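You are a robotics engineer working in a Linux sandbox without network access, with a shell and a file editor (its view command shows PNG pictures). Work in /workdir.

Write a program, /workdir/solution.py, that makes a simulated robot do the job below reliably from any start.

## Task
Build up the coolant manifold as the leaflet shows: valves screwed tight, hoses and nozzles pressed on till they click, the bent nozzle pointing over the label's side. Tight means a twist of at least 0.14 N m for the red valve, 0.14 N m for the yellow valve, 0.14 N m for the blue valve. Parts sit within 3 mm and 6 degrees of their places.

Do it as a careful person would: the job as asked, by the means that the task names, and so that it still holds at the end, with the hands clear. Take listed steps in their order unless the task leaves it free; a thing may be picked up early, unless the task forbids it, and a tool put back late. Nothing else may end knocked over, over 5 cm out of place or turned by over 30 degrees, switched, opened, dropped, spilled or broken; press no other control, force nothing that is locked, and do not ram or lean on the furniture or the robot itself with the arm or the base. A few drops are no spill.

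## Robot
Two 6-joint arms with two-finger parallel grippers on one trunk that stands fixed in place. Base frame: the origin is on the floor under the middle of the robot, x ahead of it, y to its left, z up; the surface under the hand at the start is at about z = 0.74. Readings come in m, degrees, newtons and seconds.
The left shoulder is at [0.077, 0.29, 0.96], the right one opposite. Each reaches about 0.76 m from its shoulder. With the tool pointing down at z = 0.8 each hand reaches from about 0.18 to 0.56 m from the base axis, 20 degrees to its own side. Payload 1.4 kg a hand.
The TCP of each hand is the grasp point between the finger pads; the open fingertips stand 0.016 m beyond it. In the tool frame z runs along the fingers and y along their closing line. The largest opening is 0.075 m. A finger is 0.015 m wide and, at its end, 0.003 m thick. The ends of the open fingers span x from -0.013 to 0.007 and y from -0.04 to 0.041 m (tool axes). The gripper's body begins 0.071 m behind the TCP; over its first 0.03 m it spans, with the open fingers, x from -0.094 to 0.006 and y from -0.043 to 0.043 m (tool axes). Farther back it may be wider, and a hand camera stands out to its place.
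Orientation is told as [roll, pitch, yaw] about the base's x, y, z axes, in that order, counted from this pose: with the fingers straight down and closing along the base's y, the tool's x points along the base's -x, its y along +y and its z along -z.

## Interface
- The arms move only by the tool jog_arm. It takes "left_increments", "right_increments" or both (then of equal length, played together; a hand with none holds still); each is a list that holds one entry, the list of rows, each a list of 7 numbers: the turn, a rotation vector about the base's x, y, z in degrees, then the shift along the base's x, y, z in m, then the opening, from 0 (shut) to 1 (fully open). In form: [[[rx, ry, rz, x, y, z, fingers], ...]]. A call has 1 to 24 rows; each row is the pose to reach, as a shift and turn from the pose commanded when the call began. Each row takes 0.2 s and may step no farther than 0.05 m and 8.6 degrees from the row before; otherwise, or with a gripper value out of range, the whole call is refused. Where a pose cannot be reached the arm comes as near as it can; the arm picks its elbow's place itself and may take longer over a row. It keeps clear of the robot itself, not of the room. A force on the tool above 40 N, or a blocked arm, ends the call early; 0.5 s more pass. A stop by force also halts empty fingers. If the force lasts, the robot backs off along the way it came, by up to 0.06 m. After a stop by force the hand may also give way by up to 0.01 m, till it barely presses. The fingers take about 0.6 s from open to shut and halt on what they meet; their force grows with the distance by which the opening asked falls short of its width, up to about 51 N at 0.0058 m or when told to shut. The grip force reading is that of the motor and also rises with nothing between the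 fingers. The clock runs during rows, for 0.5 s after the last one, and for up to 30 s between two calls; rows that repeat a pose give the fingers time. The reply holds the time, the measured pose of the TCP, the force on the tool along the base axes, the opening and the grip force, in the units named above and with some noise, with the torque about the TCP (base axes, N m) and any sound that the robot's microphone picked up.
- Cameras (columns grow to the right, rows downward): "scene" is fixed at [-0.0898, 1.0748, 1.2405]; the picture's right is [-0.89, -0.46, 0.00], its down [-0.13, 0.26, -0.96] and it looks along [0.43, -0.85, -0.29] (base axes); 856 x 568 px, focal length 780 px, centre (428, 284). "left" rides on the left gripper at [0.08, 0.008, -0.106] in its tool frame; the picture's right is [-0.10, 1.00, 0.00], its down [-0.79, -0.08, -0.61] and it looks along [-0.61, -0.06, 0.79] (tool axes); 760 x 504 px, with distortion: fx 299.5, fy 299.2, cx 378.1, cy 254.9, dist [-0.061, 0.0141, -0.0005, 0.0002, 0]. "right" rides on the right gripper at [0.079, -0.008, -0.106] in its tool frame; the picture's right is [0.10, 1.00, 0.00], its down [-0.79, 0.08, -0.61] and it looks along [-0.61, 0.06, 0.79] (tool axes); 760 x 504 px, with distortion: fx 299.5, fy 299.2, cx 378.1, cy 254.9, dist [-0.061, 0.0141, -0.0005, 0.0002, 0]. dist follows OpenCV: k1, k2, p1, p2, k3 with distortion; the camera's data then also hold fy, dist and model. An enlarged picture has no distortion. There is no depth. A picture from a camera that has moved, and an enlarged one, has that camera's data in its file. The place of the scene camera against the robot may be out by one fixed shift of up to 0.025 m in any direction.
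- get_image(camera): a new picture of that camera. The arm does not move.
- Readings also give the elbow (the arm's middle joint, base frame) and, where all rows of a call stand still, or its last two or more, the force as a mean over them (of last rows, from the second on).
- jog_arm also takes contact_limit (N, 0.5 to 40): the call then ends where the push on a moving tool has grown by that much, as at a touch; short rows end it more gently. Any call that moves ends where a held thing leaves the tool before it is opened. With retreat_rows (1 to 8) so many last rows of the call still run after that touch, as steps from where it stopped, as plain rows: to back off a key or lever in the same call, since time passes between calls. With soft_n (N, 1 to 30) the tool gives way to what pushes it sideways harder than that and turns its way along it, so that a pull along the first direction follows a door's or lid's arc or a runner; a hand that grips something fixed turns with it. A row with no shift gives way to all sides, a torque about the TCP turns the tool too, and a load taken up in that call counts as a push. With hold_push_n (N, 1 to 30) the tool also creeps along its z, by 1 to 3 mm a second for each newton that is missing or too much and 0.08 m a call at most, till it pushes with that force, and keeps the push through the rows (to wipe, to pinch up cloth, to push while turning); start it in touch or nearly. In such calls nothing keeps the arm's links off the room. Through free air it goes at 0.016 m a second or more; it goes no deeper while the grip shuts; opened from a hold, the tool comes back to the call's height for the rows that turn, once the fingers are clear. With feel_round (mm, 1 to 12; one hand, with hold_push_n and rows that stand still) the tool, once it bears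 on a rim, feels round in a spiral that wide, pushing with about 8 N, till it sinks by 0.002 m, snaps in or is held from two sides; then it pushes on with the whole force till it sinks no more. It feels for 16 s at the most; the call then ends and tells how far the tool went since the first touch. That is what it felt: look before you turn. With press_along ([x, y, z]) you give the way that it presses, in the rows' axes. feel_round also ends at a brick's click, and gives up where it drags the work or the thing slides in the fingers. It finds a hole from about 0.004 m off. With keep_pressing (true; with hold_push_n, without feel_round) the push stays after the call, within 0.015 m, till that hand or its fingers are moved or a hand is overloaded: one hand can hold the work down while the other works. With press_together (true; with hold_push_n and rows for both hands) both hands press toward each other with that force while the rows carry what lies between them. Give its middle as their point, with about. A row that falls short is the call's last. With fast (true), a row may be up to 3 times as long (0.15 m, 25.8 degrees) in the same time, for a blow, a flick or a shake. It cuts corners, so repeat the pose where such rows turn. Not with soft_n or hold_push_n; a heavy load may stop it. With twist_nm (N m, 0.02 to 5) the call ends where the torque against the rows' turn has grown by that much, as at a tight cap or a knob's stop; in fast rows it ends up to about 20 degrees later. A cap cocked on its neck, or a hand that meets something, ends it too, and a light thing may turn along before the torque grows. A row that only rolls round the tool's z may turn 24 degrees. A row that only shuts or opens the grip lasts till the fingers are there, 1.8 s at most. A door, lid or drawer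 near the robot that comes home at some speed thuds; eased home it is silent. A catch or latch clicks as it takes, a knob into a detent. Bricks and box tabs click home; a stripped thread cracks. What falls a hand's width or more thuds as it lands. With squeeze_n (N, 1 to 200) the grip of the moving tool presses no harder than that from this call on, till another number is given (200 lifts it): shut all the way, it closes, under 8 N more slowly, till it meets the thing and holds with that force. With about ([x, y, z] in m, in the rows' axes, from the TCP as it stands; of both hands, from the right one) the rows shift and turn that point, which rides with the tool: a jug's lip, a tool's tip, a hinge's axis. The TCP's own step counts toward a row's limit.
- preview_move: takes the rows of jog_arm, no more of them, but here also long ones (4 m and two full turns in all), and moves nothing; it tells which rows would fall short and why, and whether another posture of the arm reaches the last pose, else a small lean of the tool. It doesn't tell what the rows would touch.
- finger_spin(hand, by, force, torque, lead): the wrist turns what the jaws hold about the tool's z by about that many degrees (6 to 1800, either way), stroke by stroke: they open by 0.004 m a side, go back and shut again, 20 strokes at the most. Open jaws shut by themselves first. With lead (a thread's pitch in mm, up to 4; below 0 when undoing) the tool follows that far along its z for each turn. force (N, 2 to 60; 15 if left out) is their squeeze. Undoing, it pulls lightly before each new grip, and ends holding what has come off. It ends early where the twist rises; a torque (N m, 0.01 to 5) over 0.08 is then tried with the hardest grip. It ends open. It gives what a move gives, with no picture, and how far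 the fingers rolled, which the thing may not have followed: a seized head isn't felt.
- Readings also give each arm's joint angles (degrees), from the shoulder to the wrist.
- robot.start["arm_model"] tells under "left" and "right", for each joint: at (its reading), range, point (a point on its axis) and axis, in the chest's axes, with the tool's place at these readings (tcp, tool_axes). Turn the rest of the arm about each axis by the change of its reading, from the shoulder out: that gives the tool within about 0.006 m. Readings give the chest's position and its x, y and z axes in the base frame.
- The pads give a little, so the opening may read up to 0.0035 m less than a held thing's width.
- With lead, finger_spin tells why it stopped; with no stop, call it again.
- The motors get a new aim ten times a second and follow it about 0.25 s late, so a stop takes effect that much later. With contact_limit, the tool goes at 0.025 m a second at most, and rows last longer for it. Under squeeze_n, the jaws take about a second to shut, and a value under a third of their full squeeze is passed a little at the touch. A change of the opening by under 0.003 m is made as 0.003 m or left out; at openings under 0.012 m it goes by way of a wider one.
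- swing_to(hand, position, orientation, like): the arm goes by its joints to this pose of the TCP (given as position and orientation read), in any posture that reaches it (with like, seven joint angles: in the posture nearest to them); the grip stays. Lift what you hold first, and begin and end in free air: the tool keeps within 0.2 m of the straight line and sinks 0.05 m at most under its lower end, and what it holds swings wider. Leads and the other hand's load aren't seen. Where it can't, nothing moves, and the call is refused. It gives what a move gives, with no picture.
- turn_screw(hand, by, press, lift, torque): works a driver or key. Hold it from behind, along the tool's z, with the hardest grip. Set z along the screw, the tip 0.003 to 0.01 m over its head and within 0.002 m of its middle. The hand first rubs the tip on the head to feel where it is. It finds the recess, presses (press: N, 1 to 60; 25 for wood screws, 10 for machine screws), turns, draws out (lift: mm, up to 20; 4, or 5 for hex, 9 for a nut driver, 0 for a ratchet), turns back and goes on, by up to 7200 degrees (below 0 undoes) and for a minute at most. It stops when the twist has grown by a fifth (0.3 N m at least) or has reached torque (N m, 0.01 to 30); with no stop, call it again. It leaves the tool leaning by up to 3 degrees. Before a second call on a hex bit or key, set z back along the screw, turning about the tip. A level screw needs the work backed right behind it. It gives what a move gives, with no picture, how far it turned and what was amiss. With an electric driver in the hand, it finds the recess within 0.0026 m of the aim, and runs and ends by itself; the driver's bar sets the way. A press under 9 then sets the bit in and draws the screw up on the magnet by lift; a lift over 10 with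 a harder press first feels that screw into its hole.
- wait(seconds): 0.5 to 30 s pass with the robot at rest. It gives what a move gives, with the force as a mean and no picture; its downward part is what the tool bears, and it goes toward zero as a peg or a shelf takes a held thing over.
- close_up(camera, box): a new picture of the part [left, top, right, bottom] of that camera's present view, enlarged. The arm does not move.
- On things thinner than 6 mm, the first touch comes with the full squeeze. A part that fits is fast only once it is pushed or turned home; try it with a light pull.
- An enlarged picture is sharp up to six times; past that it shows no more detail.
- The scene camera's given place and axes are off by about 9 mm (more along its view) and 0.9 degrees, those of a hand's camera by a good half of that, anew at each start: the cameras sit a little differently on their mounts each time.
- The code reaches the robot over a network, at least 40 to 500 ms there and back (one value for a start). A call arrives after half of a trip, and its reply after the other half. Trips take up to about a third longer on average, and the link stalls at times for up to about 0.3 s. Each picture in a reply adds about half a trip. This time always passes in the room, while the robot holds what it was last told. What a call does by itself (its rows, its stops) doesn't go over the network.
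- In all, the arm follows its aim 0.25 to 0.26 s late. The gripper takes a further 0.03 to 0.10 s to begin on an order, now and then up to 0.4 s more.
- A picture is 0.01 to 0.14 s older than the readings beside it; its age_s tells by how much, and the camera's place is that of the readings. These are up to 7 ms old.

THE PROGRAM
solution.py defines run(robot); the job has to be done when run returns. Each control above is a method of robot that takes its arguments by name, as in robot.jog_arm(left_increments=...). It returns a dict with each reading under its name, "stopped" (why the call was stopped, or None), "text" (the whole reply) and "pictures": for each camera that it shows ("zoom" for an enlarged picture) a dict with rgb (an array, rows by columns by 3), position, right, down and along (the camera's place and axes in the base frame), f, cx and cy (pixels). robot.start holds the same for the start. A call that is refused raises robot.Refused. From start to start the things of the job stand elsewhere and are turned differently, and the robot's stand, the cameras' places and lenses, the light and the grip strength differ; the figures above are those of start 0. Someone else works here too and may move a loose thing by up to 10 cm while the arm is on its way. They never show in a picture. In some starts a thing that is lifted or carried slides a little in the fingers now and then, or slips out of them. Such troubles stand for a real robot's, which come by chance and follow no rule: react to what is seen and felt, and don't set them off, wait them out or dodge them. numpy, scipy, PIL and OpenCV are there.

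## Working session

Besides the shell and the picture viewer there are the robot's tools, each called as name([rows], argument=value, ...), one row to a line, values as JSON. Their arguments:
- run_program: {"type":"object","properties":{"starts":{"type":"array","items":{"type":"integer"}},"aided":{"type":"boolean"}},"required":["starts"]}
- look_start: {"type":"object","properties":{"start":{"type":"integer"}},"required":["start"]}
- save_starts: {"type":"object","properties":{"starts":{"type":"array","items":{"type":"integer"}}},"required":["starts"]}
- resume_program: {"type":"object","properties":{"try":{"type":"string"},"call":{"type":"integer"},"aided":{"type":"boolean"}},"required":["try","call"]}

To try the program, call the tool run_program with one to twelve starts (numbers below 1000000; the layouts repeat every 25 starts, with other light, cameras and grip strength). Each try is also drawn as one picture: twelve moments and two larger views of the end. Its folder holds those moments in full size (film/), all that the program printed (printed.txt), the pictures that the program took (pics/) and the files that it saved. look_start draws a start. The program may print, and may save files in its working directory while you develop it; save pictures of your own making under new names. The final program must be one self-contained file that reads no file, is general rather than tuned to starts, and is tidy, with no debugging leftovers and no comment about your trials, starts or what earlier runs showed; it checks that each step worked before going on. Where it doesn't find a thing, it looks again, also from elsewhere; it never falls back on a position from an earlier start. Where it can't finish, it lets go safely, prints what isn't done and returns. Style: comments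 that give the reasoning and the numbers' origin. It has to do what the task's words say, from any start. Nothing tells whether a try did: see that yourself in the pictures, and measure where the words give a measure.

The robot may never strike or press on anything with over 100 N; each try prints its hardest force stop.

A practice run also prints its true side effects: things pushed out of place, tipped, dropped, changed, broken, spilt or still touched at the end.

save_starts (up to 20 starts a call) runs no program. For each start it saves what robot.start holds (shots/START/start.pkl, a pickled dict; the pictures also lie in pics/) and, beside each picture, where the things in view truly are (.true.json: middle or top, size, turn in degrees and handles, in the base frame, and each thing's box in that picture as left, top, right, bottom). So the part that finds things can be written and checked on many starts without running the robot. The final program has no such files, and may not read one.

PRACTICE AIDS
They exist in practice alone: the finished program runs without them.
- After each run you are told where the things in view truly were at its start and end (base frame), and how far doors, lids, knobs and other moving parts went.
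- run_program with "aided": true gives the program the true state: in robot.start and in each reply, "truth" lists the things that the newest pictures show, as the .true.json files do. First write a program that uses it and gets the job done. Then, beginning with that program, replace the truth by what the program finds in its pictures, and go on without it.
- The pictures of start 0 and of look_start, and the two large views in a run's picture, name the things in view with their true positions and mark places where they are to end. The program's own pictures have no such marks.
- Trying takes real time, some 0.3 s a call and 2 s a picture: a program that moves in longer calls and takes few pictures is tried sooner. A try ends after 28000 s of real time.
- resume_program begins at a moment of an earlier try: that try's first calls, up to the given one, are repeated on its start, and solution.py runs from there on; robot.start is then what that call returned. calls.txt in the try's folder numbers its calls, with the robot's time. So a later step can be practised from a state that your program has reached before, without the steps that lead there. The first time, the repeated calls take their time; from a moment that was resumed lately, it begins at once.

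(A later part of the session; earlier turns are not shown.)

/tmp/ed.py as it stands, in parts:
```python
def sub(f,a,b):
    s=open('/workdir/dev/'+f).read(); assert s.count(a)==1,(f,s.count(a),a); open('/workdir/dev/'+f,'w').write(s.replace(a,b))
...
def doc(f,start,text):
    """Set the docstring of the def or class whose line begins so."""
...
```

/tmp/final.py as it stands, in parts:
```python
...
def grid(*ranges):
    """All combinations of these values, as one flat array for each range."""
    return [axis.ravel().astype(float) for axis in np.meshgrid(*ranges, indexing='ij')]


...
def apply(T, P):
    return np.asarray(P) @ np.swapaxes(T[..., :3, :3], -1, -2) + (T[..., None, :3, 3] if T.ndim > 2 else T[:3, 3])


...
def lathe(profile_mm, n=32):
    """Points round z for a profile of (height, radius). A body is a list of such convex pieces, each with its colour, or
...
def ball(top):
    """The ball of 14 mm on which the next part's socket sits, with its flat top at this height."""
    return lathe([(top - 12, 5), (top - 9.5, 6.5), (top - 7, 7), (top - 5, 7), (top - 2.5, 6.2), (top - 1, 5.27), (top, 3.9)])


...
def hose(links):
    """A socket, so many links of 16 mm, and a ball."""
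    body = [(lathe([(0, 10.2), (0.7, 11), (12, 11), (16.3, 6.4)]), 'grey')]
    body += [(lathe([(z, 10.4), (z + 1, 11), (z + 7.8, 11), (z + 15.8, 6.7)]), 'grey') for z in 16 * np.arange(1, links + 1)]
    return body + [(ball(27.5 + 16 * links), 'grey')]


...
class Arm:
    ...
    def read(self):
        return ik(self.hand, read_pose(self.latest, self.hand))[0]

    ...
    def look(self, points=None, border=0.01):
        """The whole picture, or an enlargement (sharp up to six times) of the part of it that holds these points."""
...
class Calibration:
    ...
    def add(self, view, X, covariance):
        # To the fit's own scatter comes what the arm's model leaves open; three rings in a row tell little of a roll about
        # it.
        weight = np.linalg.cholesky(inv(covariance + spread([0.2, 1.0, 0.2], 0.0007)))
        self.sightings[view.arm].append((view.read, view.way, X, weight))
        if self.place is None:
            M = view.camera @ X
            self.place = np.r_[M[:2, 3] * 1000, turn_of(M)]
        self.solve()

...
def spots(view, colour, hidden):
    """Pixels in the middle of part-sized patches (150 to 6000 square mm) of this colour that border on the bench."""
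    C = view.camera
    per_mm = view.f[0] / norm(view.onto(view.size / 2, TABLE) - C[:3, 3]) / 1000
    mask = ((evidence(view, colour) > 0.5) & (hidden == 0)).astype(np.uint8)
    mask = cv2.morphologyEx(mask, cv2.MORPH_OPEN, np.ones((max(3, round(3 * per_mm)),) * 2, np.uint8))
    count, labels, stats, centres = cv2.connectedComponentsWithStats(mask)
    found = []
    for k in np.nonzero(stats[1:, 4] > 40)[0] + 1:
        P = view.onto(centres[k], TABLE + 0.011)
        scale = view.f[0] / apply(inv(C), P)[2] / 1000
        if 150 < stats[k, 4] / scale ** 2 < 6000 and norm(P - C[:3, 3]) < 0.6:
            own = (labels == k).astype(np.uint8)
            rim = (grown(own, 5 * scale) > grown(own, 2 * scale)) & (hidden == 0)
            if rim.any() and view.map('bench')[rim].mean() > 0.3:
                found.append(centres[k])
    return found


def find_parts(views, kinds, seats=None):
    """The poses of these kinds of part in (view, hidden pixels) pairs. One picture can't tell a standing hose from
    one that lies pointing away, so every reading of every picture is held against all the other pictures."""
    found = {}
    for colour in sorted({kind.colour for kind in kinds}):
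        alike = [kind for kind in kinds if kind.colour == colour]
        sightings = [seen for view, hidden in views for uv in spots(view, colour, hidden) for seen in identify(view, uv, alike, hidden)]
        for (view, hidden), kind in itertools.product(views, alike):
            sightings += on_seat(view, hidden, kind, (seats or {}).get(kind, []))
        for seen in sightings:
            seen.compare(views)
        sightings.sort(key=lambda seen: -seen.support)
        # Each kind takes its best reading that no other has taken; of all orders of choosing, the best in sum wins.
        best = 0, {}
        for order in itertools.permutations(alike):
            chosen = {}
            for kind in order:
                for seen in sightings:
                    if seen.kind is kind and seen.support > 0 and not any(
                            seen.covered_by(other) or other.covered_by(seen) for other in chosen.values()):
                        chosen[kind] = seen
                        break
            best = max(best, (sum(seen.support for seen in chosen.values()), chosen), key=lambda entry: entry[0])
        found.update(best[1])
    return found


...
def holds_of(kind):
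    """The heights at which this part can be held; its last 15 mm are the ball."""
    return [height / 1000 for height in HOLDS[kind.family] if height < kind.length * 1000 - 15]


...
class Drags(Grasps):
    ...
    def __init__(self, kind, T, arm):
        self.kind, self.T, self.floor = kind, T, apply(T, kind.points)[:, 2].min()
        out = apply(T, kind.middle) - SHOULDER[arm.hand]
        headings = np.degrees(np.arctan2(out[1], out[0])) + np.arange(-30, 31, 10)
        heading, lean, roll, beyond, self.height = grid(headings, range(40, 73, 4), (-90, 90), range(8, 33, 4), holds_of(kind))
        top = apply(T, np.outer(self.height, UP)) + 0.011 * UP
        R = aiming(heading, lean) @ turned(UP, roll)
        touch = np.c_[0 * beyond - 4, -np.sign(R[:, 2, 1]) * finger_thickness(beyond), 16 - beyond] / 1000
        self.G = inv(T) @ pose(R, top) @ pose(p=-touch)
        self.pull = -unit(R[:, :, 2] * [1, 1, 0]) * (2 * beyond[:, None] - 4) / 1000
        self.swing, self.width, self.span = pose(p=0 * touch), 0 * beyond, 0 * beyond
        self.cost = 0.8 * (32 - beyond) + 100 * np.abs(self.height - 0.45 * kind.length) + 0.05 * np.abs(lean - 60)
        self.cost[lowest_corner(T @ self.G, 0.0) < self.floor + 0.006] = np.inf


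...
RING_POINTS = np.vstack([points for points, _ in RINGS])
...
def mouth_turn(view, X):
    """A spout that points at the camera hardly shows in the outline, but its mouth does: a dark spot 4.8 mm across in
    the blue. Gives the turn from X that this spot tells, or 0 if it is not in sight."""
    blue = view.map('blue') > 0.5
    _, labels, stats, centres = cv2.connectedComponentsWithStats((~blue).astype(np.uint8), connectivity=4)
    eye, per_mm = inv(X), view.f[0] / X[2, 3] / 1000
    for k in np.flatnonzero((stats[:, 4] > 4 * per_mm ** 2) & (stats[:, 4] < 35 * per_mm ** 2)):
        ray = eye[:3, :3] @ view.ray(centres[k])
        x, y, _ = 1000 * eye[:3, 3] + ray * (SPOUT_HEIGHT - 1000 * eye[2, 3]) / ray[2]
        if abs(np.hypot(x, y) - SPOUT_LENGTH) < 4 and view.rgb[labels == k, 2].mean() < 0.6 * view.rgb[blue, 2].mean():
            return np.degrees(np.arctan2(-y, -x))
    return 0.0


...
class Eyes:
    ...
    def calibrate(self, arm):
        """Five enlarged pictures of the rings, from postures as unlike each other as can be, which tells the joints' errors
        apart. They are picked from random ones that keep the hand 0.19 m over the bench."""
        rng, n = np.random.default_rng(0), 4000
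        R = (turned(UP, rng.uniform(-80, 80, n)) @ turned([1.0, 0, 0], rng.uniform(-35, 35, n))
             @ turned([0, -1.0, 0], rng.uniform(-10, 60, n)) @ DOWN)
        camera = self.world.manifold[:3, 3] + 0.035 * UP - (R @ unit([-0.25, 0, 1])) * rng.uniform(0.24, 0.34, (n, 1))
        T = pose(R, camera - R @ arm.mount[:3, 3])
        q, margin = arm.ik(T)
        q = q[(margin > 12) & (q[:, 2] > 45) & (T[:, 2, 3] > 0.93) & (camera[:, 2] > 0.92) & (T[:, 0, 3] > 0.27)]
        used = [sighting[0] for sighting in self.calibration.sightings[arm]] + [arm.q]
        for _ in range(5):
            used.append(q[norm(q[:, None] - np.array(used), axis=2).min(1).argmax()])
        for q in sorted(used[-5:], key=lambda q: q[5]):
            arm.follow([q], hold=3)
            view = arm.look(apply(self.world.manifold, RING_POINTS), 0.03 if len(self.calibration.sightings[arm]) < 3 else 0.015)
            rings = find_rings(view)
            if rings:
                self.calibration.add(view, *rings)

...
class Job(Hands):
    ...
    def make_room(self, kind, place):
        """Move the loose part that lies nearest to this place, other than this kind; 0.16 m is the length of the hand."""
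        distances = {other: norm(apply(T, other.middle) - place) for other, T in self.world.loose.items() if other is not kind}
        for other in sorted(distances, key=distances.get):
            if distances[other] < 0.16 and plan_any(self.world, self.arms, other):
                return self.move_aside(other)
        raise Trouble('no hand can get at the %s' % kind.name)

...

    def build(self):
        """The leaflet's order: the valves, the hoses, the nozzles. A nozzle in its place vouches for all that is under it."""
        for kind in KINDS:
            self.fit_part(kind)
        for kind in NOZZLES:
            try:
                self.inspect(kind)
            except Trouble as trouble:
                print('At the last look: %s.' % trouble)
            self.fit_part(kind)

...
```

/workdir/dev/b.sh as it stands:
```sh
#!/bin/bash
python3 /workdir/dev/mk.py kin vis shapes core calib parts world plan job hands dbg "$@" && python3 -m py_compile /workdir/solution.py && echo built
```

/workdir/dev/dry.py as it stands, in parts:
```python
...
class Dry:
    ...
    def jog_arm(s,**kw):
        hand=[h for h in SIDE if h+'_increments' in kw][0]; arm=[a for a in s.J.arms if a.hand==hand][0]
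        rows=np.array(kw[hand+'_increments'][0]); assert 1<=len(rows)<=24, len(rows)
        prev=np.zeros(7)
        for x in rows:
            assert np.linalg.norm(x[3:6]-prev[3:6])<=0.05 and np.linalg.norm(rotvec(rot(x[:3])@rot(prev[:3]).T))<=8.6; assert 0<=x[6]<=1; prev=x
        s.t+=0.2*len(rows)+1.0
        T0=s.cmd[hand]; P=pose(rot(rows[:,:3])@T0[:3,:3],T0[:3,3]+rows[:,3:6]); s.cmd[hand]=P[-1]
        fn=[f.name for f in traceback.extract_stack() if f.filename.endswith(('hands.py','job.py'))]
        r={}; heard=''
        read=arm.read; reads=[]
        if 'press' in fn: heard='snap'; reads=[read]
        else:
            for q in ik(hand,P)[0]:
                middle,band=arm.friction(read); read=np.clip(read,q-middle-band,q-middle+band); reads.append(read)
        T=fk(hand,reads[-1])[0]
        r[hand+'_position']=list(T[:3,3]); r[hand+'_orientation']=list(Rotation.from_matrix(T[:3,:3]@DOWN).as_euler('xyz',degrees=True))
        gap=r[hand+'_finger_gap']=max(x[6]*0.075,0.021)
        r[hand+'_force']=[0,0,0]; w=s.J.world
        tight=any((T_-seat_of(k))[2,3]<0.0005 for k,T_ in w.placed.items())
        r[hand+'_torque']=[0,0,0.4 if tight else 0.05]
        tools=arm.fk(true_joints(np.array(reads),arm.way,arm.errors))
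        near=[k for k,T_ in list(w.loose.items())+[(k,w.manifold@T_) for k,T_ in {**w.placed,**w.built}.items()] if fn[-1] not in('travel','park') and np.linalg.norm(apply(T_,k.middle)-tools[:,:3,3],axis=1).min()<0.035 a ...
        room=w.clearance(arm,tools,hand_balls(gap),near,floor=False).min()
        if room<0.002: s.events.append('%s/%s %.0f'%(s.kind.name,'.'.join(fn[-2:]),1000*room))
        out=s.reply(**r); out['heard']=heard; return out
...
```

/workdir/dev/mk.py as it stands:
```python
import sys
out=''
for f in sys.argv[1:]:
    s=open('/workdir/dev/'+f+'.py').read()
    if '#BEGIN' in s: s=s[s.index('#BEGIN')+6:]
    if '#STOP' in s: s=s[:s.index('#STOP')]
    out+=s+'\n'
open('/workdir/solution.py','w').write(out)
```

```bash
cd /workdir/dev; cat > /tmp/e3.py <<'EOF'
exec(open('/tmp/ed.py').read())
sub('shapes.py','''    return lathe([(top - 12, 5), (top - 9.5, 6.5), (top - 7, 7), (top - 5, 7), (top - 2.5, 6.2), (top - 1, 5.27), (top, 3.9)])''',
'''    profile = (12, 5), (9.5, 6.5), (7, 7), (5, 7), (2.5, 6.2), (1, 5.27), (0, 3.9)
    return lathe([(top - below, radius) for below, radius in profile])''')
sub('shapes.py','''    body += [(lathe([(z, 10.4), (z + 1, 11), (z + 7.8, 11), (z + 15.8, 6.7)]), 'grey') for z in 16 * np.arange(1, links + 1)]''',
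'''    for z in 16 * np.arange(1, links + 1):
        body.append((lathe([(z, 10.4), (z + 1, 11), (z + 7.8, 11), (z + 15.8, 6.7)]), 'grey'))''')
sub('parts.py','''for uv in spots(view, colour, hidden) for seen in identify''','''for uv in spots(view, colour, hidden)
                     for seen in identify''')
sub('parts.py','    count, labels, stats, centres = cv2','    _, labels, stats, centres = cv2')
sub('plan.py','''        heading, lean, roll, beyond, self.height = grid(headings, range(40, 73, 4), (-90, 90), range(8, 33, 4), holds_of(kind))
''','''        leans, beyonds = range(40, 73, 4), range(8, 33, 4)
        heading, lean, roll, beyond, self.height = grid(headings, leans, (-90, 90), beyonds, holds_of(kind))
''')
sub('job.py','''            view = arm.look(apply(self.world.manifold, RING_POINTS), 0.03 if len(self.calibration.sightings[arm]) < 3 else 0.015)
''','''            border = 0.03 if len(self.calibration.sightings[arm]) < 3 else 0.015
            view = arm.look(apply(self.world.manifold, RING_POINTS), border)
''')
sub('hands.py','''        distances = {other: norm(apply(T, other.middle) - place) for other, T in self.world.loose.items() if other is not kind}
        for other in sorted(distances, key=distances.get):
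            if distances[other] < 0.16 and plan_any''','''        distances = {other: norm(apply(T, other.middle) - place) for other, T in self.world.loose.items()}
        for other in sorted(distances, key=distances.get):
            if other is not kind and distances[other] < 0.16 and plan_any''')
doc('hands.py','def build',"The leaflet's order: valves, hoses, nozzles. A nozzle in its place vouches for all that is under it.")
sub('calib.py','''        # To the fit's own scatter comes what the arm's model leaves open; three rings in a row tell little of a roll about
        # it.
''','''        # To the fit's own scatter comes what the arm's model leaves open; a row of rings tells little of a roll about it.
''')
EOF
python3 /tmp/e3.py; python3 final.py /tmp/final.py; sed -n '/The steps of the work/,$p' /tmp/final.py; ls /workdir/shots | wc -l
```

```text
2578 lines 138072 bytes
undefined set()
# ---- The steps of the work -----------------------------------------------------------------------------------------------

# A valve counts as tight at this twist (N m) over the arm's own friction: the task's 0.14, and 0.06 for the reading's
# scatter. The fingers' slip at a squeeze of 38 N limits it to about 0.4.
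TIGHT = 0.2


class Hands(Eyes):
    """The single steps of the work."""

    def approach(self, kind, plan):
        """Go over a loose part and look at it, till what plan makes of that no longer changes. Gives that choice, and
        whether the last look has shown the part."""
        choice = plan(self.world, self.arms, kind)
        arm = choice.arm
        for _ in range(3):
            aimed, (outlook, gap) = choice.over, plan_outlook(self.world, kind, choice)
            arm.opening = gap / 0.075
            self.travel(arm, outlook, hold=3)
            measured = self.sight(arm, kind)
            choice = plan(self.world, [arm], kind, aimed)
            if not choice:
                raise Trouble('the %s lies otherwise than it seemed to' % kind.name)
            if near(choice.over, aimed):
                break
        return choice, measured

    def drag(self, kind):
        """Draw a part that lies too far off some centimetres nearer, under a finger that presses on it with 2 N. It is then
        sought between where rolling and where sliding would have brought it."""
        choice = self.approach(kind, plan_drag)[0]
        arm, tool = choice.arm, choice.tool
        arm.opening = 0.0
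        self.travel(arm, choice.over)
        arm.settle(shifted(tool, 0.012 * UP), tolerance=0.004, tries=2)
        path = np.array([arm.joints(P) for P in [tool, *between(tool, shifted(tool, choice.pull), 0.006)]])
        pressing = path + 2 * yielding(path, np.zeros((len(path), 3)))[0]
        arm.follow([path[0], pressing[0]], hold=1)
        arm.follow(pressing, hold=1)
        arm.line(shifted(arm.tool, 0.045 * UP), hold=1)
        self.note_place(kind, shifted(self.world.loose[kind], 0.7 * choice.pull))
        self.missed[kind] = 0
        if not self.sight(arm, kind):
            self.lost.add(kind)

    def pick(self, kind, plan):
        """Take a loose part by the grasp that plan gives, and lift it; gives the arm that holds it. The fingers come down
        in stages, each mended from the readings: to 22 mm (a part's thickness) over the grasp, to 8 mm, and home."""
        choice, measured = self.approach(kind, plan)
        arm = choice.arm
        T, tool, over = self.world.loose[kind], choice.tool, choice.over
        arm.opening, way = choice.gap / 0.075, way_in(tool)
        if not near(arm.tool, over):
            self.travel(arm, over)
        # A slanted grasp scoops the part up. The lower finger has to touch it first, and to stay on the bench: if the
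        # upper one touches first, the part rolls under it and lifts the soft arm.
        scoop = abs(tool[2, 1]) > 0.15 and abs(T[2, 2]) < 0.7
        tool = shifted(tool, scoop * 0.2 * (choice.gap - choice.width) * np.sign(tool[2, 1]) * tool[:3, 1])
        start = max(0.022, (over[2, 3] - tool[2, 3]) - 0.025)
        for height, tolerance, tries in ((start, 0.002, 3), (0.008, 0.003, 1), (0.0, 0.0013, 2)):
            arm.settle(shifted(tool, height * way), tolerance=tolerance, tries=tries)
        if norm(arm.miss(tool)) > 0.015:
            self.missed[kind] += 1
            arm.line(over)
            raise Trouble('the fingers do not get down to the %s' % kind.name)
        if scoop:
            arm.play([arm.bearing(tool, np.zeros(3))(1.5)], hold=1)
            for gap in np.arange(choice.gap - 0.004, choice.width - 0.002, -0.004):
                arm.grip(gap)
        arm.grip(0.0, rows=3, squeeze_n=200)
        # The pads give 1.5 mm; where they are nearer together than that, they have only nipped the part's rim.
        if arm.gap < (choice.width - 0.0027 if scoop and kind.family == 'nozzle' else 0.003):
            arm.grip(choice.gap)
            arm.line(over)
            self.missed[kind] += 1
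            if not measured:
                self.lost.add(kind)
            raise Trouble('the fingers missed the %s' % kind.name)
        arm.load, arm.hold = kind, inv(arm.tool) @ choice.gripped
        arm.hold[1, 3] -= apply(arm.hold, choice.height * UP)[1]
        del self.world.loose[kind]
        arm.line(shifted(arm.tool, 0.06 * UP), step=0.012, hold=2)
        self.check_load(arm)
        return arm

    def lay_aside(self, arm):
        """Lay the held part on a free place before the manifold, turned so that it can be taken for fitting. If the hand
        can't lay it flat, one end goes down first. The fingers open only a little till they are off it, so as not to roll
        it."""
        kind = arm.load
        for pitch in (0, -15, 15, -30, 30, -50, 50):
            T = plan_laying(self.world, self.arms, arm, kind, arm.hold, pitch)
            if T is not None:
                break
        else:
            raise Trouble('there is no room to lay the %s down' % kind.name)
        tool = T @ inv(arm.hold)
        self.travel(arm, shifted(tool, 0.035 * UP), hold=1)
        for height in (0.012, 0.005, 0.001):
            arm.settle(shifted(tool, height * UP), tolerance=0.001, tries=1)
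        arm.relax()
        self.check_load(arm)
        self.note_place(kind, settled(kind, arm.tool @ arm.hold))
        arm.load, self.missed[kind] = None, 0
        self.laid[kind] += 1
        arm.grip(arm.gap + 0.007, rows=2)
        arm.opening = min(1.0, (arm.gap + 0.010) / 0.075)
        arm.line(shifted(arm.tool, 0.045 * way_in(arm.tool)), step=0.012)

    def put(self, arm):
        """Set the held part into its port or onto its ball, see that it has gone in, and let it stand there; a nozzle is
        pressed home at once. The mouths take about 1.5 mm of error, so the aim is renewed from 12 and from 4 mm over
        them."""
        kind = arm.load
        self.feel(arm, arm.look(apply(arm.tool @ arm.hold, kind.points), 0.008))
        cost, turn = fitting(self.world, arm, kind, inv(arm.hold)[None])
        if not np.isfinite(cost[0]):
            raise Trouble('the %s cannot be fitted as it is held' % kind.name)
        M, seat = self.world.manifold, seat_of(kind) @ about_z(turn[0])
        mouth, rest, arm.clicked = DEPTHS[kind.family], RESTS[kind.family], False
        short, back = 0.0, -unit((M @ seat @ inv(arm.hold))[:3, 2] * [1, 1, 0])

        def goal(height):
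            return shifted(M @ seat @ inv(arm.hold), height * UP + short * back)

        def go(height, **options):
            arm.settle(goal(height), point=arm.hold[:3, 3], **options)
            self.check_load(arm)

        def error():
            return (arm.tool @ arm.hold - M @ seat)[:3, 3]

        self.travel(arm, goal(mouth + 0.028), hold=1)
        go(mouth + 0.012, tolerance=0.003, tries=2)
        M = self.aim(arm, M)
        # A picture is least sure along its line of sight, so that is the way along which further tries are spread.
        for short in np.array([0.6 * (kind.family != 'valve'), 1.8, 3.0, -1.0, 1.0, -2.2]) / 1000:
            go(mouth + 0.004, tolerance=0.001, tries=3)
            M = self.aim(arm, M)
            for _ in range(3):
                go(mouth + 0.0015, tolerance=0.0009, tries=2)
                if norm((error() - short * back)[:2]) < 0.0012:
                    break
            for height in np.linspace(mouth, rest - 0.002, 4 if kind.family == 'hose' else 3)[1:]:
                go(height, tolerance=0.0005, tries=1)
            # Friction may hold the soft arm up before the part is down; a few newtons settle that.
            for force in (2, 4):
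                if error()[2] > rest + 0.0015:
                    press = arm.bearing(goal(rest), arm.hold[:3, 3])
                    arm.play([press(force)] * 2 + [press(0.5)], hold=1)
            M = self.aim(arm, M, apart=False)
            off = error()
            # On the rim it stands 4 mm or more higher than when it is in; beside the seat it is over 5 mm off.
            if arm.clicked or off[2] < rest + 0.0025 and norm(off[:2]) < 0.005:
                if kind.family == 'nozzle':
                    self.press(arm, M @ seat)
                return self.let_go(arm, M, kind.round)
            arm.line(shifted(arm.tool, (mouth + 0.005 - off[2]) * UP), hold=1)
        arm.line(shifted(arm.tool, 0.03 * UP))
        raise Trouble('the %s does not go onto its seat' % kind.name)

    def let_go(self, arm, M, judge=True):
        """Let go of a part on its seat, and judge it if it has clicked."""
        kind, turn = arm.load, turn_of(inv(M) @ arm.tool @ arm.hold)
        if arm.clicked and kind.family != 'valve':
            self.fast.add(kind)
        self.world.placed[kind] = seat_of(kind) @ about_z(turn) if kind in self.fast else resting(kind, turn)
        self.last_seen[kind], arm.load = apply(arm.tool @ arm.hold, kind.middle), None
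        arm.relax()
        arm.grip(TOP_GAP, rows=2)
        if judge and kind in self.fast:
            self.gauge(arm, kind, M)
            self.approve(arm, kind)

    def approve(self, arm, kind, metres=0.0018, degrees=2.5):
        """A part is done if it has clicked, and was seen to sit and to point right. What is left of the task's 3 mm and
        6 degrees is for the picture's error."""
        T = self.world.placed[kind]
        sits, points = (T - seat_of(kind))[2, 3] < metres, kind.round or abs(off_turn(kind, turn_of(T))) < degrees
        if kind in self.fast and sits and points:
            self.world.built[kind] = seat_of(kind) @ about_z(turn_of(self.world.placed.pop(kind)))
            self.withdraw(arm)
        return kind in self.world.built

    def withdraw(self, arm):
        """Take the open fingers off a standing part; 55 mm is more than any part stands up between them."""
        arm.line(shifted(arm.tool, 0.055 * way_out(arm.tool)), step=0.012)

    def straddle(self, arm, kind, G, M):
        """Bring the open fingers round a standing part, to the grasp G in its frame. The part is measured on the way and
        there; gives the manifold's pose as this arm sees it."""
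        def goal():
            return M @ shifted(seat_of(kind), (self.world.placed[kind] - seat_of(kind))[2, 3] * UP) @ G

        if not near(arm.tool, goal(), 0.03, 35):
            for other in self.arms:
                if norm((other.tool - goal())[:3, 3]) < 0.05:
                    self.withdraw(other)
            out = way_out(goal()) * (kind.length - G[2, 3] + 0.025)
            arm.opening = WIDE_GAP / 0.075
            self.travel(arm, shifted(goal(), out), hold=3)
            M = self.gauge(arm, kind, M)
            arm.opening = TOP_GAP / 0.075
            arm.settle(shifted(goal(), 0.5 * out), tolerance=0.003, tries=2)
        arm.line(goal(), step=0.01, hold=2)
        if arm.miss(goal())[2] > 0.012:
            self.withdraw(arm)
            raise Trouble('a finger has come down on the %s' % kind.name)
        return self.gauge(arm, kind, M)

    def nearest_arm(self, kind):
        place = apply(self.world.manifold, seat_of(kind)[:3, 3])
        return min(self.arms, key=lambda arm: norm(arm.tool[:3, 3] - place))

    def screw(self, kind):
        """Turn a valve down stroke by stroke, till the fingers slip on it under a twist over the one asked for, and it is
        seen to be down. A leaning hand can't roll about the valve's axis, so all joints carry it round."""
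        plan = plan_screwing(self.world, self.arms, kind, self.nearest_arm(kind))
        if not plan:
            raise Trouble('there is no room to turn the %s' % kind.name)
        arm, lean, first, last = plan
        M, seat = self.world.manifold, seat_of(kind)

        def height():
            return (self.world.placed[kind] - seat)[2, 3]

        def facing():
            return turn_of(inv(M) @ arm.tool @ pose(DOWN))

        def hold(heading):
            return grasp(heading, lean, TOP_HOLDS['valve'], across=-0.006)

        def sweep(to, below=0.0, **options):
            """Turn the hand about the valve to this heading; gives the twist that it meets there."""
            nonlocal heading
            headings = np.linspace(heading, to, 2 + int(abs(to - heading) / 7.8))[1:]
            tool = M @ shifted(seat, (height() - below) * UP) @ hold(headings)
            heading = to if arm.follow(arm.ik(tool)[0], **options) else facing()
            return arm.twist((M @ seat)[:3, 3])

        def stroke(free, squeeze):
            """One stroke, pressing 1.5 mm down so that the thread takes; whether it ended tight. Slipping fingers walk off
            the valve, so within 1.2 mm of home the twist is read every 35 degrees. It has to be high twice running."""
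            sweep(first, hold=1)
            arm.opening, high, options = 0.0, 0, dict(first=2, squeeze_n=squeeze)
            while heading > last + 5 and high < 2:
                leg = min(heading - last, 15 if high else max(35, 360 * (height() - 0.0012) / PITCH))
                twist = sweep(heading - leg, 0.0015, hold=1, **options) - free
                if arm.gap < 0.012:
                    break
                high, options = high + 1 if twist > TIGHT else 0, {}
                self.world.placed[kind][2, 3] -= np.clip(height(), 0, PITCH * leg / 360)
            arm.grip(VALVE_GAP)
            return high == 2

        heading = gauged = np.clip(facing(), last + 30, first - 30)
        M = self.straddle(arm, kind, hold(heading), M)
        # What the open hand meets is the joints' friction. The squeeze (N) goes up only if the valve won't come tight.
        free = np.clip(sweep(heading - 25, hold=1), 0, 0.15)
        for squeeze in (38, 38, 45, 50, 50):
            tight = any(stroke(free, squeeze) for _ in range(2 + int(height() / PITCH * 360 / (first - last))))
            sweep(gauged, hold=2)
            M = self.gauge(arm, kind, M)
            if tight and height() < 0.0015:
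                self.world.built[kind] = seat
                del self.world.placed[kind]
                return self.withdraw(arm)
            self.world.placed[kind][2, 3] = seat[2, 3] + np.clip(height(), 0, 0.006)
        raise Trouble('the %s does not come tight' % kind.name)

    def press(self, arm, seat):
        """Press the held part down in ever harder pulses, up to the task's 30 N, till it clicks; a hose needs more than a
        nozzle. If it never clicks, a pull of 6 N tells whether it is fast all the same: a loose part comes up with the
        hand. A nozzle gives to a pull by some millimetres, so it gets a last push after that."""
        kind, point = arm.load, arm.hold[:3, 3]
        before = apply(arm.tool, point)
        press = arm.bearing(pose(arm.tool[:3, :3], arm.tool[:3, 3] + (seat[:3, 3] - before) * [1, 1, 0]), point)
        for force in (14, 18, 22, 26, 30)[kind.family == 'hose':]:
            arm.play([press(force)] * 3 + [press(1)])
            self.check_load(arm)
            if arm.clicked or kind in self.fast:
                return
            if seat[2, 3] - apply(arm.tool, point)[2] > 0.008:
                break
        low = apply(arm.tool, point)[2]
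        arm.play([press(0), press(-3), press(-6)], hold=2, step=0.02)
        self.check_load(arm)
        if apply(arm.tool, point)[2] - low > 0.006:
            self.world.placed.pop(kind, None)
            arm.line(shifted(arm.tool, 0.02 * UP), hold=2)
            raise Trouble('the %s came off at a light pull' % kind.name)
        arm.play([press(0)] + [press(18)] * 3 + [press(1)])
        self.fast.add(kind)

    def press_from_above(self, kind):
        """Take a part that stands on its ball from above, turn it to point as it should, and press it home. A long turn
        takes several grips."""
        M, height = self.world.manifold, TOP_HOLDS[kind.family]
        for _ in range(6):
            plan = plan_pressing(self.world, self.arms, kind, turn_of(self.world.placed[kind]), self.nearest_arm(kind))
            if not plan:
                break
            arm, lean, start, low, high = plan
            M = self.straddle(arm, kind, grasp(start, lean, height, 0.007), M)
            if self.approve(arm, kind):
                return
            T = self.world.placed[kind]
            turn = 0.0 if kind.round else np.clip(-off_turn(kind, turn_of(T)), low - start, high - start)
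            upright = M @ pose(p=T[:3, 3])
            arm.settle(upright @ grasp(start, lean, height, 0.007), tolerance=0.0012, tries=3)
            arm.load, arm.hold, arm.clicked = kind, inv(arm.tool) @ upright @ about_z(turn_of(T)), False
            arm.grip(0.0, rows=3, squeeze_n=200)
            self.check_load(arm)
            if abs(turn) > 1:
                tool = upright @ about_z(np.linspace(0, turn, 2 + int(abs(turn) / 7))[1:]) @ inv(upright) @ arm.tool
                arm.follow(arm.ik(shifted(tool, -0.001 * UP))[0], hold=2)
            if kind not in self.fast or (T - seat_of(kind))[2, 3] > 0.001:
                self.press(arm, M @ seat_of(kind))
            self.let_go(arm, M)
            if kind in self.world.built:
                return
        raise Trouble('the %s does not come to sit and point right' % kind.name)


# ---- The job -------------------------------------------------------------------------------------------------------------

# A part takes two to six steps, and a few more for each time that it is moved or slips. This many mean it won't work.
TRIES = 30


class Job(Hands):
    """The order of the work, and what to do when a step fails."""

    def move_aside(self, kind):
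        """Take the part in whatever way is safest, and lay it down where it is easy to take for fitting."""
        self.lay_aside(self.pick(kind, plan_any))

    def make_room(self, kind, place):
        """Move the loose part that lies nearest to this place, other than this kind; 0.16 m is the length of the hand."""
        distances = {other: norm(apply(T, other.middle) - place) for other, T in self.world.loose.items()}
        for other in sorted(distances, key=distances.get):
            if other is not kind and distances[other] < 0.16 and plan_any(self.world, self.arms, other):
                return self.move_aside(other)
        raise Trouble('no hand can get at the %s' % kind.name)

    def seat_blocked(self, kind):
        """Whether no hand has room at this part's seat, at any lean at which the part can be taken off the bench."""
        costs = [lean_costs(self.world, arm, kind, HOLDS[kind.family][0] / 1000) for arm in self.arms]
        return np.isinf(np.array(costs)[:, LEANS > kind.tilt - 40]).all()

    def pick_early(self):
        """Fetch, while that is still easy, one part that the parts fitted before it would put out of reach."""
        waiting = [kind for kind in KINDS if kind not in self.world.built]
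        for n, kind in enumerate(waiting):
            if n and kind in self.world.loose:
                later = self.world.supposing(built={other: seat_of(other) for other in waiting[:n]})
                now, then = plan_any(self.world, self.arms, kind), plan_any(later, self.arms, kind)
                if now and (not then or then.cost > now.cost + 3):
                    self.move_aside(kind)
                    return True
        return False

    def advance(self, kind, tries):
        """One step toward having this part fast, from wherever it is now."""
        world = self.world
        for arm in self.arms:
            if arm.load:
                return self.lay_aside(arm)
        for other in KINDS:
            if other in self.lost and (other is kind or not self.vain[other]):
                return self.search(other)
        if kind in world.placed:
            return self.screw(kind) if kind.family == 'valve' else self.press_from_above(kind)
        if not tries and kind in COLUMNS[0]:
            for _ in range(4):
                if not self.pick_early():
                    break
        # A risky grasp for fitting is taken only once laying the part down has not helped. Over 0.63 m from both
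        # shoulders, the fingers can no longer come down steeply enough to pass a lying part's axis.
        direct, other = plan_direct(world, self.arms, kind), plan_any(world, self.arms, kind)
        far = min(norm((self.last_seen[kind] - shoulder)[:2]) for shoulder in SHOULDER.values()) > 0.63
        if direct and direct.cost < 20 + 12 * self.laid[kind]:
            self.put(self.pick(kind, plan_direct))
        elif far and (not other or other.cost + 5 * self.missed[kind] > 20) and plan_drag(world, self.arms, kind):
            self.drag(kind)
        elif not other:
            self.make_room(kind, self.last_seen[kind])
        elif self.seat_blocked(kind):
            self.make_room(kind, apply(world.manifold, seat_of(kind)[:3, 3]) - [0.08, 0, 0])
        else:
            self.move_aside(kind)

    def fit_part(self, kind):
        """Work on a part till it is done. A step that could not even begin may rest on a false reading of where the
        part is, so it is sought anew. The third such step ends the work, as does a search in vain from all places."""
        idle = 0
        for tries in range(TRIES):
            if kind in self.world.built or idle == 3 or self.vain[kind] >= len(ELSEWHERE):
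                break
            clock = self.latest['time']
            try:
                self.advance(kind, tries)
            except Trouble as trouble:
                print('Trying again: %s.' % trouble)
                if self.latest['time'] == clock:
                    idle += 1
                    self.lost.add(kind)
        if kind not in self.world.built:
            raise Trouble('the %s could not be fitted' % kind.name)

    def inspect(self, kind):
        """A last look at a nozzle, with the fingertips 45 mm over it. If a later step has moved it, it no longer counts as
        done; as this is a second measurement of a part that has passed, it is given more of the tolerance."""
        tools = self.world.manifold @ seat_of(kind) @ grasp(np.arange(-40, 41, 20.0), 20.0, 0.05, 0.06)
        arm = max(self.arms, key=lambda arm: arm.ik(tools)[1].max() + 10 * (arm is self.nearest_arm(kind)))
        arm.opening = 1.0
        self.travel(arm, tools[arm.ik(tools)[1].argmax()], hold=3)
        self.world.placed[kind] = self.world.built.pop(kind)
        self.gauge(arm, kind, self.world.manifold)
        self.approve(arm, kind, 0.003, 4.2)

    def build(self):
        """The leaflet's order: valves, hoses, nozzles. A nozzle in its place vouches for all that is under it."""
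        for kind in KINDS:
            self.fit_part(kind)
        for kind in NOZZLES:
            try:
                self.inspect(kind)
            except Trouble as trouble:
                print('At the last look: %s.' % trouble)
            self.fit_part(kind)

    def free_hand(self, arm):
        """Lay a held part down; where no place is found, lower it as far as there is room and let go of it there. Fingers
        that stand round a part on its seat are opened and taken off it."""
        if arm.load:
            try:
                return self.lay_aside(arm)
            except Trouble as trouble:
                print('While laying a part down: %s.' % trouble)
        if arm.load:
            tools = shifted(arm.tool, np.outer(np.arange(0, 0.5, 0.004), -UP))
            room = self.world.clearance(arm, tools, np.vstack([hand_balls(arm.gap), balls_of(arm.load, arm.hold)]))
            arm.line(tools[max(0, (room > 0).argmin() - 1)], hold=1)
        elif not any(norm(arm.tool[:3, 3] - self.last_seen[kind]) < 0.05 for kind in self.world.placed):
            return
        arm.load = None
        arm.grip(TOP_GAP, rows=2)
        self.withdraw(arm)

    def wind_up(self):
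        """However far the work has got: leave the hands empty and clear of it, and say what is not done."""
        for step, arm in itertools.product((self.free_hand, self.park), self.arms):
            try:
                step(arm)
            except Trouble as trouble:
                print('While taking the %s hand away: %s.' % (arm.hand, trouble))
        undone = [kind.name for kind in KINDS if kind not in self.world.built]
        print('Not done: the %s.' % ', the '.join(undone) if undone else 'All nine parts are fitted and checked.')


def run(robot):
    job = Job(robot)
    try:
        job.survey()
        job.build()
    except Exception as trouble:  # Whatever has gone wrong, the hands still have to let go and get clear.
        print('The work ends early: %s.' % trouble)
    job.wind_up()
40
```

```bash
cd /workdir/dev; ./b.sh y2; cat f.sh
```

```text
built
#!/bin/bash
# f.sh RUN PATTERN BEFORE AFTER [all]
if [ -n "$5" ]; then cat /workdir/runs/$1/out.txt; else grep -v "^\[[0-9]* [0-9]*s\]   " /workdir/runs/$1/out.txt; fi | cut -c1-175 | grep -B$3 -A$4 -m1 "$2"; echo
```

run_program(starts=[701,704,708,712,714,722,723,703])

```text
start 701: the program ran to its end; ended at 1416 s after 669 calls; force stops 0; side effects: none; picture: runs/065_start701/film.png
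truly, at the start (base frame, m): red valve middle [0.38, -0.048, 0.753], turned -149.0 degrees; long jointed hose middle [0.586, -0.424, 0.798], turned -97.0 degrees; jet nozzle middle [0.378, -0.147, 0.748], turned 92.0 degrees; yellow valve middle [0.616, 0.014, 0.753], turned 125.0 degrees; short jointed hose middle [0.555, -0.273, 0.755], turned -130.0 degrees; fan nozzle middle [0.39, -0.329, 0.749], turned -64.0 degrees; blue valve middle [0.437, 0.022, 0.753], turned -101.0 degrees; medium jointed hose middle [0.604, -0.204, 0.751], turned 153.0 degrees; bent nozzle middle [0.681, -0.457, 0.749], turned 130.0 degrees; valve block middle [0.52, 0.18, 0.748], turned -90.0 degrees
truly, at the end (base frame, m): red valve middle [0.53, -0.005, 0.804], turned 175.0 degrees; long jointed hose middle [0.53, -0.005, 0.868], turned -54.0 degrees; jet nozzle middle [0.53, -0.005, 0.924], turned 140.0 degrees; yellow valve middle [0.53, -0.08, 0.804], turned 168.0 degrees; short jointed hose middle [0.53, -0.08, 0.852], turned -142.0 degrees; fan nozzle middle [0.53, -0.08, 0.891], turned 90.0 degrees; blue valve middle [0.53, -0.155, 0.804], turned 141.0 degrees; medium jointed hose middle [0.53, -0.155, 0.86], turned -150.0 degrees; bent nozzle middle [0.524, -0.155, 0.905], turned -89.0 degrees; scrap tray middle [0.51, 0.41, 0.754], turned -90.0 degrees; hose board middle [0.593, -0.363, 0.751], turned -97.0 degrees; valve block middle [0.52, 0.18, 0.748], turned -90.0 degrees
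Trying again: the jet nozzle sits oddly in the fingers.
All nine parts are fitted and checked.

start 704: the program ran to its end; ended at 1439 s after 672 calls; force stops 0; side effects: none; picture: runs/065_start704/film.png
truly, at the start (base frame, m): red valve middle [0.62, -0.205, 0.753], turned -20.0 degrees; long jointed hose middle [0.638, -0.405, 0.798], turned -91.0 degrees; jet nozzle middle [0.538, -0.293, 0.748], turned -85.0 degrees; yellow valve middle [0.577, 0.006, 0.753], turned -149.0 degrees; short jointed hose middle [0.449, -0.011, 0.751], turned -62.0 degrees; fan nozzle middle [0.511, -0.489, 0.749], turned -26.0 degrees; blue valve middle [0.36, 0.171, 0.753], turned 141.0 degrees; medium jointed hose middle [0.683, -0.375, 0.76], turned 44.0 degrees; bent nozzle middle [0.462, -0.133, 0.749], turned 104.0 degrees; valve block middle [0.52, 0.18, 0.748], turned -90.0 degrees
truly, at the end (base frame, m): red valve middle [0.53, -0.005, 0.804], turned -139.0 degrees; long jointed hose middle [0.53, -0.005, 0.868], turned -5.0 degrees; yellow valve middle [0.53, -0.08, 0.804], turned 120.0 degrees; short jointed hose middle [0.53, -0.08, 0.852], turned -160.0 degrees; fan nozzle middle [0.53, -0.08, 0.891], turned 89.0 degrees; blue valve middle [0.53, -0.155, 0.804], turned -177.0 degrees; medium jointed hose middle [0.53, -0.155, 0.86], turned -175.0 degrees; bent nozzle middle [0.524, -0.155, 0.905], turned -89.0 degrees; cone head middle [0.49, 0.57, 0.784], turned -90.0 degrees; scrap tray middle [0.51, 0.41, 0.754], turned -90.0 degrees; valve block middle [0.52, 0.18, 0.748], turned -90.0 degrees
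Trying again: the short hose is not where it was.
Trying again: the medium hose is not where it was.
All nine parts are fitted and checked.

start 708: the program ran to its end; ended at 1540 s after 702 calls; force stops 0; side effects: none; picture: runs/065_start708/film.png
truly, at the start (base frame, m): red valve middle [0.585, 0.248, 0.753], turned -75.0 degrees; long jointed hose middle [0.558, -0.319, 0.798], turned -90.0 degrees; jet nozzle middle [0.374, -0.038, 0.748], turned 118.0 degrees; yellow valve middle [0.536, -0.035, 0.753], turned -119.0 degrees; short jointed hose middle [0.648, -0.366, 0.751], turned -121.0 degrees; fan nozzle middle [0.596, -0.124, 0.749], turned 51.0 degrees; blue valve middle [0.521, 0.086, 0.753], turned 134.0 degrees; medium jointed hose middle [0.45, -0.436, 0.751], turned 143.0 degrees; bent nozzle middle [0.407, -0.272, 0.749], turned -174.0 degrees; valve block middle [0.47, 0.23, 0.748], turned -90.0 degrees; hose board middle [0.558, -0.259, 0.751], turned -90.0 degrees; scrap tray middle [0.46, 0.46, 0.754], turned -90.0 degrees
truly, at the end (base frame, m): yellow valve middle [0.48, -0.03, 0.804], turned 139.0 degrees; short jointed hose middle [0.48, -0.03, 0.852], turned 179.0 degrees; fan nozzle middle [0.48, -0.03, 0.891], turned 91.0 degrees; blue valve middle [0.48, -0.105, 0.804], turned 138.0 degrees; medium jointed hose middle [0.48, -0.105, 0.86], turned -173.0 degrees; bent nozzle middle [0.474, -0.105, 0.905], turned -91.0 degrees; scrap tray middle [0.46, 0.46, 0.754], turned -90.0 degrees; cone head middle [0.44, 0.62, 0.784], turned -90.0 degrees; valve block middle [0.47, 0.23, 0.748], turned -90.0 degrees; rusty bearing middle [0.54, 0.63, 0.746], turned -90.0 degrees; hose board middle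 [0.557, -0.259, 0.751], turned -90.0 degrees
Trying again: the red valve is not in the fingers.
Trying again: the short hose is not where it was.
Trying again: the bent nozzle sits oddly in the fingers.
Trying again: the bent nozzle sits oddly in the fingers.
All nine parts are fitted and checked.

start 712: the program ran to its end; ended at 1410 s after 680 calls; force stops 0; side effects: none; picture: runs/065_start712/film.png
truly, at the start (base frame, m): red valve middle [0.327, 0.057, 0.753], turned -28.0 degrees; long jointed hose middle [0.58, -0.36, 0.798], turned -90.0 degrees; jet nozzle middle [0.679, -0.255, 0.748], turned -26.0 degrees; yellow valve middle [0.608, 0.297, 0.753], turned 22.0 degrees; short jointed hose middle [0.444, 0.045, 0.751], turned 90.0 degrees; fan nozzle middle [0.511, -0.466, 0.749], turned 3.0 degrees; blue valve middle [0.589, 0.126, 0.753], turned 175.0 degrees; medium jointed hose middle [0.571, -0.016, 0.751], turned 13.0 degrees; bent nozzle middle [0.407, -0.148, 0.749], turned 178.0 degrees; valve block middle [0.47, 0.23, 0.748], turned -90.0 degrees; hose board middle [0.58, -0.3, 0.751], turned -90.0 degrees; scrap tray middle [0.46, 0.46, 0.754], turned -90.0 degrees
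truly, at the end (base frame, m): red valve middle [0.48, 0.045, 0.804], turned 106.0 degrees; long jointed hose middle [0.48, 0.045, 0.868], turned 2.0 degrees; jet nozzle middle [0.48, 0.045, 0.924], turned -131.0 degrees; yellow valve middle [0.48, -0.03, 0.804], turned 93.0 degrees; short jointed hose middle [0.48, -0.03, 0.852], turned 177.0 degrees; fan nozzle middle [0.48, -0.03, 0.891], turned 90.0 degrees; blue valve middle [0.48, -0.105, 0.804], turned -79.0 degrees; medium jointed hose middle [0.48, -0.105, 0.86], turned -140.0 degrees; bent nozzle middle [0.475, -0.105, 0.905], turned -91.0 degrees; scrap tray middle [0.46, 0.46, 0.754], turned -90.0 degrees; valve block middle [0.47, 0.23, 0.748], turned -90.0 degrees; hose board middle [0.581, -0.298, 0.751], turned -90.0 degrees
Trying again: the bent nozzle cannot be fitted as it is held.
All nine parts are fitted and checked.

start 714: the program ran to its end; ended at 1769 s after 768 calls; force stops 0; side effects: none; picture: runs/065_start714/film.png
truly, at the start (base frame, m): red valve middle [0.536, 0.202, 0.753], turned -151.0 degrees; long jointed hose middle [0.568, -0.304, 0.798], turned -87.0 degrees; jet nozzle middle [0.376, -0.16, 0.748], turned -147.0 degrees; yellow valve middle [0.552, 0.097, 0.753], turned -14.0 degrees; short jointed hose middle [0.621, -0.069, 0.751], turned -9.0 degrees; fan nozzle middle [0.431, -0.015, 0.749], turned 169.0 degrees; blue valve middle [0.37, 0.15, 0.753], turned -78.0 degrees; medium jointed hose middle [0.556, -0.421, 0.751], turned -12.0 degrees; bent nozzle middle [0.497, -0.197, 0.749], turned 48.0 degrees; valve block middle [0.47, 0.23, 0.748], turned -90.0 degrees; scrap tray middle [0.46, 0.46, 0.754], turned -90.0 degrees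; hose board middle [0.565, -0.244, 0.751], turned -87.0 degrees
truly, at the end (base frame, m): red valve middle [0.48, 0.045, 0.804], turned 171.0 degrees; long jointed hose middle [0.48, 0.045, 0.868], turned -9.0 degrees; jet nozzle middle [0.48, 0.045, 0.924], turned -157.0 degrees; yellow valve middle [0.48, -0.03, 0.804], turned 4.0 degrees; short jointed hose middle [0.48, -0.03, 0.852], turned -97.0 degrees; fan nozzle middle [0.48, -0.03, 0.891], turned 91.0 degrees; blue valve middle [0.48, -0.105, 0.804], turned 138.0 degrees; medium jointed hose middle [0.48, -0.105, 0.86], turned -166.0 degrees; bent nozzle middle [0.475, -0.105, 0.905], turned -90.0 degrees; scrap tray middle [0.46, 0.46, 0.754], turned -90.0 degrees; valve block middle [0.47, 0.23, 0.748], turned -90.0 degrees; hose board middle [0.564, -0.244, 0.751], turned -88.0 degrees
Trying again: the red valve is not in the fingers.
Trying again: the fingers missed the short hose.
Trying again: the short hose is not where it was.
Trying again: the short hose is not in the fingers.
Trying again: the bent nozzle is not in the fingers.
All nine parts are fitted and checked.

start 722: the program ran to its end; ended at 1650 s after 841 calls; force stops 0; side effects: none; picture: runs/065_start722/film.png
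truly, at the start (base frame, m): red valve middle [0.571, 0.153, 0.753], turned -175.0 degrees; long jointed hose middle [0.656, -0.282, 0.798], turned -55.0 degrees; jet nozzle middle [0.411, -0.187, 0.748], turned -60.0 degrees; yellow valve middle [0.359, -0.027, 0.753], turned -153.0 degrees; short jointed hose middle [0.376, 0.056, 0.751], turned -115.0 degrees; fan nozzle middle [0.431, 0.076, 0.75], turned 57.0 degrees; blue valve middle [0.57, 0.268, 0.753], turned 87.0 degrees; medium jointed hose middle [0.526, 0.005, 0.751], turned -102.0 degrees; bent nozzle middle [0.386, 0.182, 0.749], turned 29.0 degrees; valve block middle [0.47, 0.33, 0.748], turned -90.0 degrees; scrap tray middle [0.46, 0.56, 0.754], turned -90.0 degrees
truly, at the end (base frame, m): red valve middle [0.48, 0.145, 0.804], turned -168.0 degrees; long jointed hose middle [0.48, 0.145, 0.868], turned -47.0 degrees; jet nozzle middle [0.48, 0.145, 0.924], turned -121.0 degrees; yellow valve middle [0.48, 0.07, 0.804], turned 70.0 degrees; short jointed hose middle [0.48, 0.07, 0.852], turned 178.0 degrees; fan nozzle middle [0.48, 0.07, 0.891], turned 90.0 degrees; blue valve middle [0.48, -0.005, 0.804], turned 165.0 degrees; medium jointed hose middle [0.48, -0.005, 0.86], turned 57.0 degrees; bent nozzle middle [0.475, -0.005, 0.905], turned -91.0 degrees; valve block middle [0.47, 0.33, 0.748], turned -90.0 degrees
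Trying again: the fingers missed the medium hose.
Trying again: the blue valve no longer stands on its seat.
Trying again: the blue valve no longer stands on its seat.
Trying again: the blue valve no longer stands on its seat.
Trying again: the medium hose is not where it was.
Trying again: the medium hose is not in the fingers.
Trying again: the fan nozzle is not in the fingers.
All nine parts are fitted and checked.

start 723: the program ran to its end; ended at 900 s after 490 calls; force stops 0; side effects: none; picture: runs/065_start723/film.png
truly, at the start (base frame, m): red valve middle [0.429, 0.174, 0.753], turned -73.0 degrees; long jointed hose middle [0.678, -0.088, 0.798], turned -107.0 degrees; jet nozzle middle [0.729, -0.234, 0.748], turned -63.0 degrees; yellow valve middle [0.565, 0.092, 0.753], turned -56.0 degrees; short jointed hose middle [0.553, 0.031, 0.751], turned -116.0 degrees; fan nozzle middle [0.372, -0.128, 0.749], turned -171.0 degrees; blue valve middle [0.325, 0.12, 0.753], turned -175.0 degrees; medium jointed hose middle [0.431, 0.087, 0.751], turned 71.0 degrees; bent nozzle middle [0.346, 0.026, 0.749], turned -86.0 degrees; valve block middle [0.47, 0.43, 0.748], turned -90.0 degrees
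truly, at the end (base frame, m): red valve middle [0.48, 0.245, 0.804], turned -179.0 degrees; long jointed hose middle [0.48, 0.245, 0.868], turned -88.0 degrees; jet nozzle middle [0.822, -0.249, 0.749], turned -3.0 degrees; yellow valve middle [0.48, 0.17, 0.804], turned -164.0 degrees; short jointed hose middle [0.48, 0.17, 0.852], turned -157.0 degrees; fan nozzle middle [0.372, -0.128, 0.749], turned -171.0 degrees; blue valve middle [0.48, 0.095, 0.804], turned 159.0 degrees; medium jointed hose middle [0.48, 0.095, 0.86], turned -133.0 degrees; bent nozzle middle [0.346, 0.026, 0.749], turned -86.0 degrees; valve block middle [0.47, 0.43, 0.748], turned -90.0 degrees; scrap tray middle [0.46, 0.66, 0.754], turned -90.0 degrees
Trying again: the fingers missed the jet nozzle.
Trying again: the jet nozzle is not where it was.
Trying again: no hand can get at the jet nozzle.
Trying again: no hand can get at the jet nozzle.
Trying again: no hand can get at the jet nozzle.
Not done: the jet nozzle, the fan nozzle, the bent nozzle.

start 703: the program ran to its end; ended at 1162 s after 644 calls; force stops 0; side effects: none; picture: runs/065_start703/film.png
truly, at the start (base frame, m): red valve middle [0.386, 0.175, 0.753], turned 60.0 degrees; long jointed hose middle [0.593, -0.269, 0.798], turned -65.0 degrees; jet nozzle middle [0.573, -0.078, 0.748], turned 150.0 degrees; yellow valve middle [0.329, 0.341, 0.753], turned -130.0 degrees; short jointed hose middle [0.426, -0.325, 0.751], turned 59.0 degrees; fan nozzle middle [0.545, 0.035, 0.749], turned -101.0 degrees; blue valve middle [0.541, 0.398, 0.753], turned -77.0 degrees; medium jointed hose middle [0.413, -0.005, 0.751], turned -130.0 degrees; bent nozzle middle [0.34, 0.089, 0.749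], turned 79.0 degrees; valve block middle [0.47, 0.33, 0.748], turned -90.0 degrees; hose board middle [0.567, -0.215, 0.751], turned -65.0 degrees; scrap tray middle [0.46, 0.56, 0.754], turned -90.0 degrees; leaflet middle [0.734, 0.146, 0.873], turned -85.0 degrees
truly, at the end (base frame, m): red valve middle [0.48, 0.145, 0.804], turned -93.0 degrees; long jointed hose middle [0.48, 0.145, 0.868], turned -3.0 degrees; jet nozzle middle [0.48, 0.145, 0.924], turned -138.0 degrees; yellow valve middle [0.48, 0.07, 0.804], turned 163.0 degrees; short jointed hose middle [0.48, 0.07, 0.852], turned -140.0 degrees; fan nozzle middle [0.48, 0.07, 0.891], turned 90.0 degrees; blue valve middle [0.48, -0.005, 0.804], turned 111.0 degrees; medium jointed hose middle [0.48, -0.005, 0.86], turned 126.0 degrees; bent nozzle middle [0.475, -0.005, 0.906], turned -90.0 degrees; scrap tray middle [0.46, 0.56, 0.754], turned -90.0 degrees; valve block middle [0.47, 0.33, 0.748], turned -90.0 degrees; cone head middle [0.44, 0.72, 0.784], turned -90.0 degrees; rusty bearing middle [0.54, 0.73, 0.746], turned -90.0 degrees
All nine parts are fitted and checked.
```

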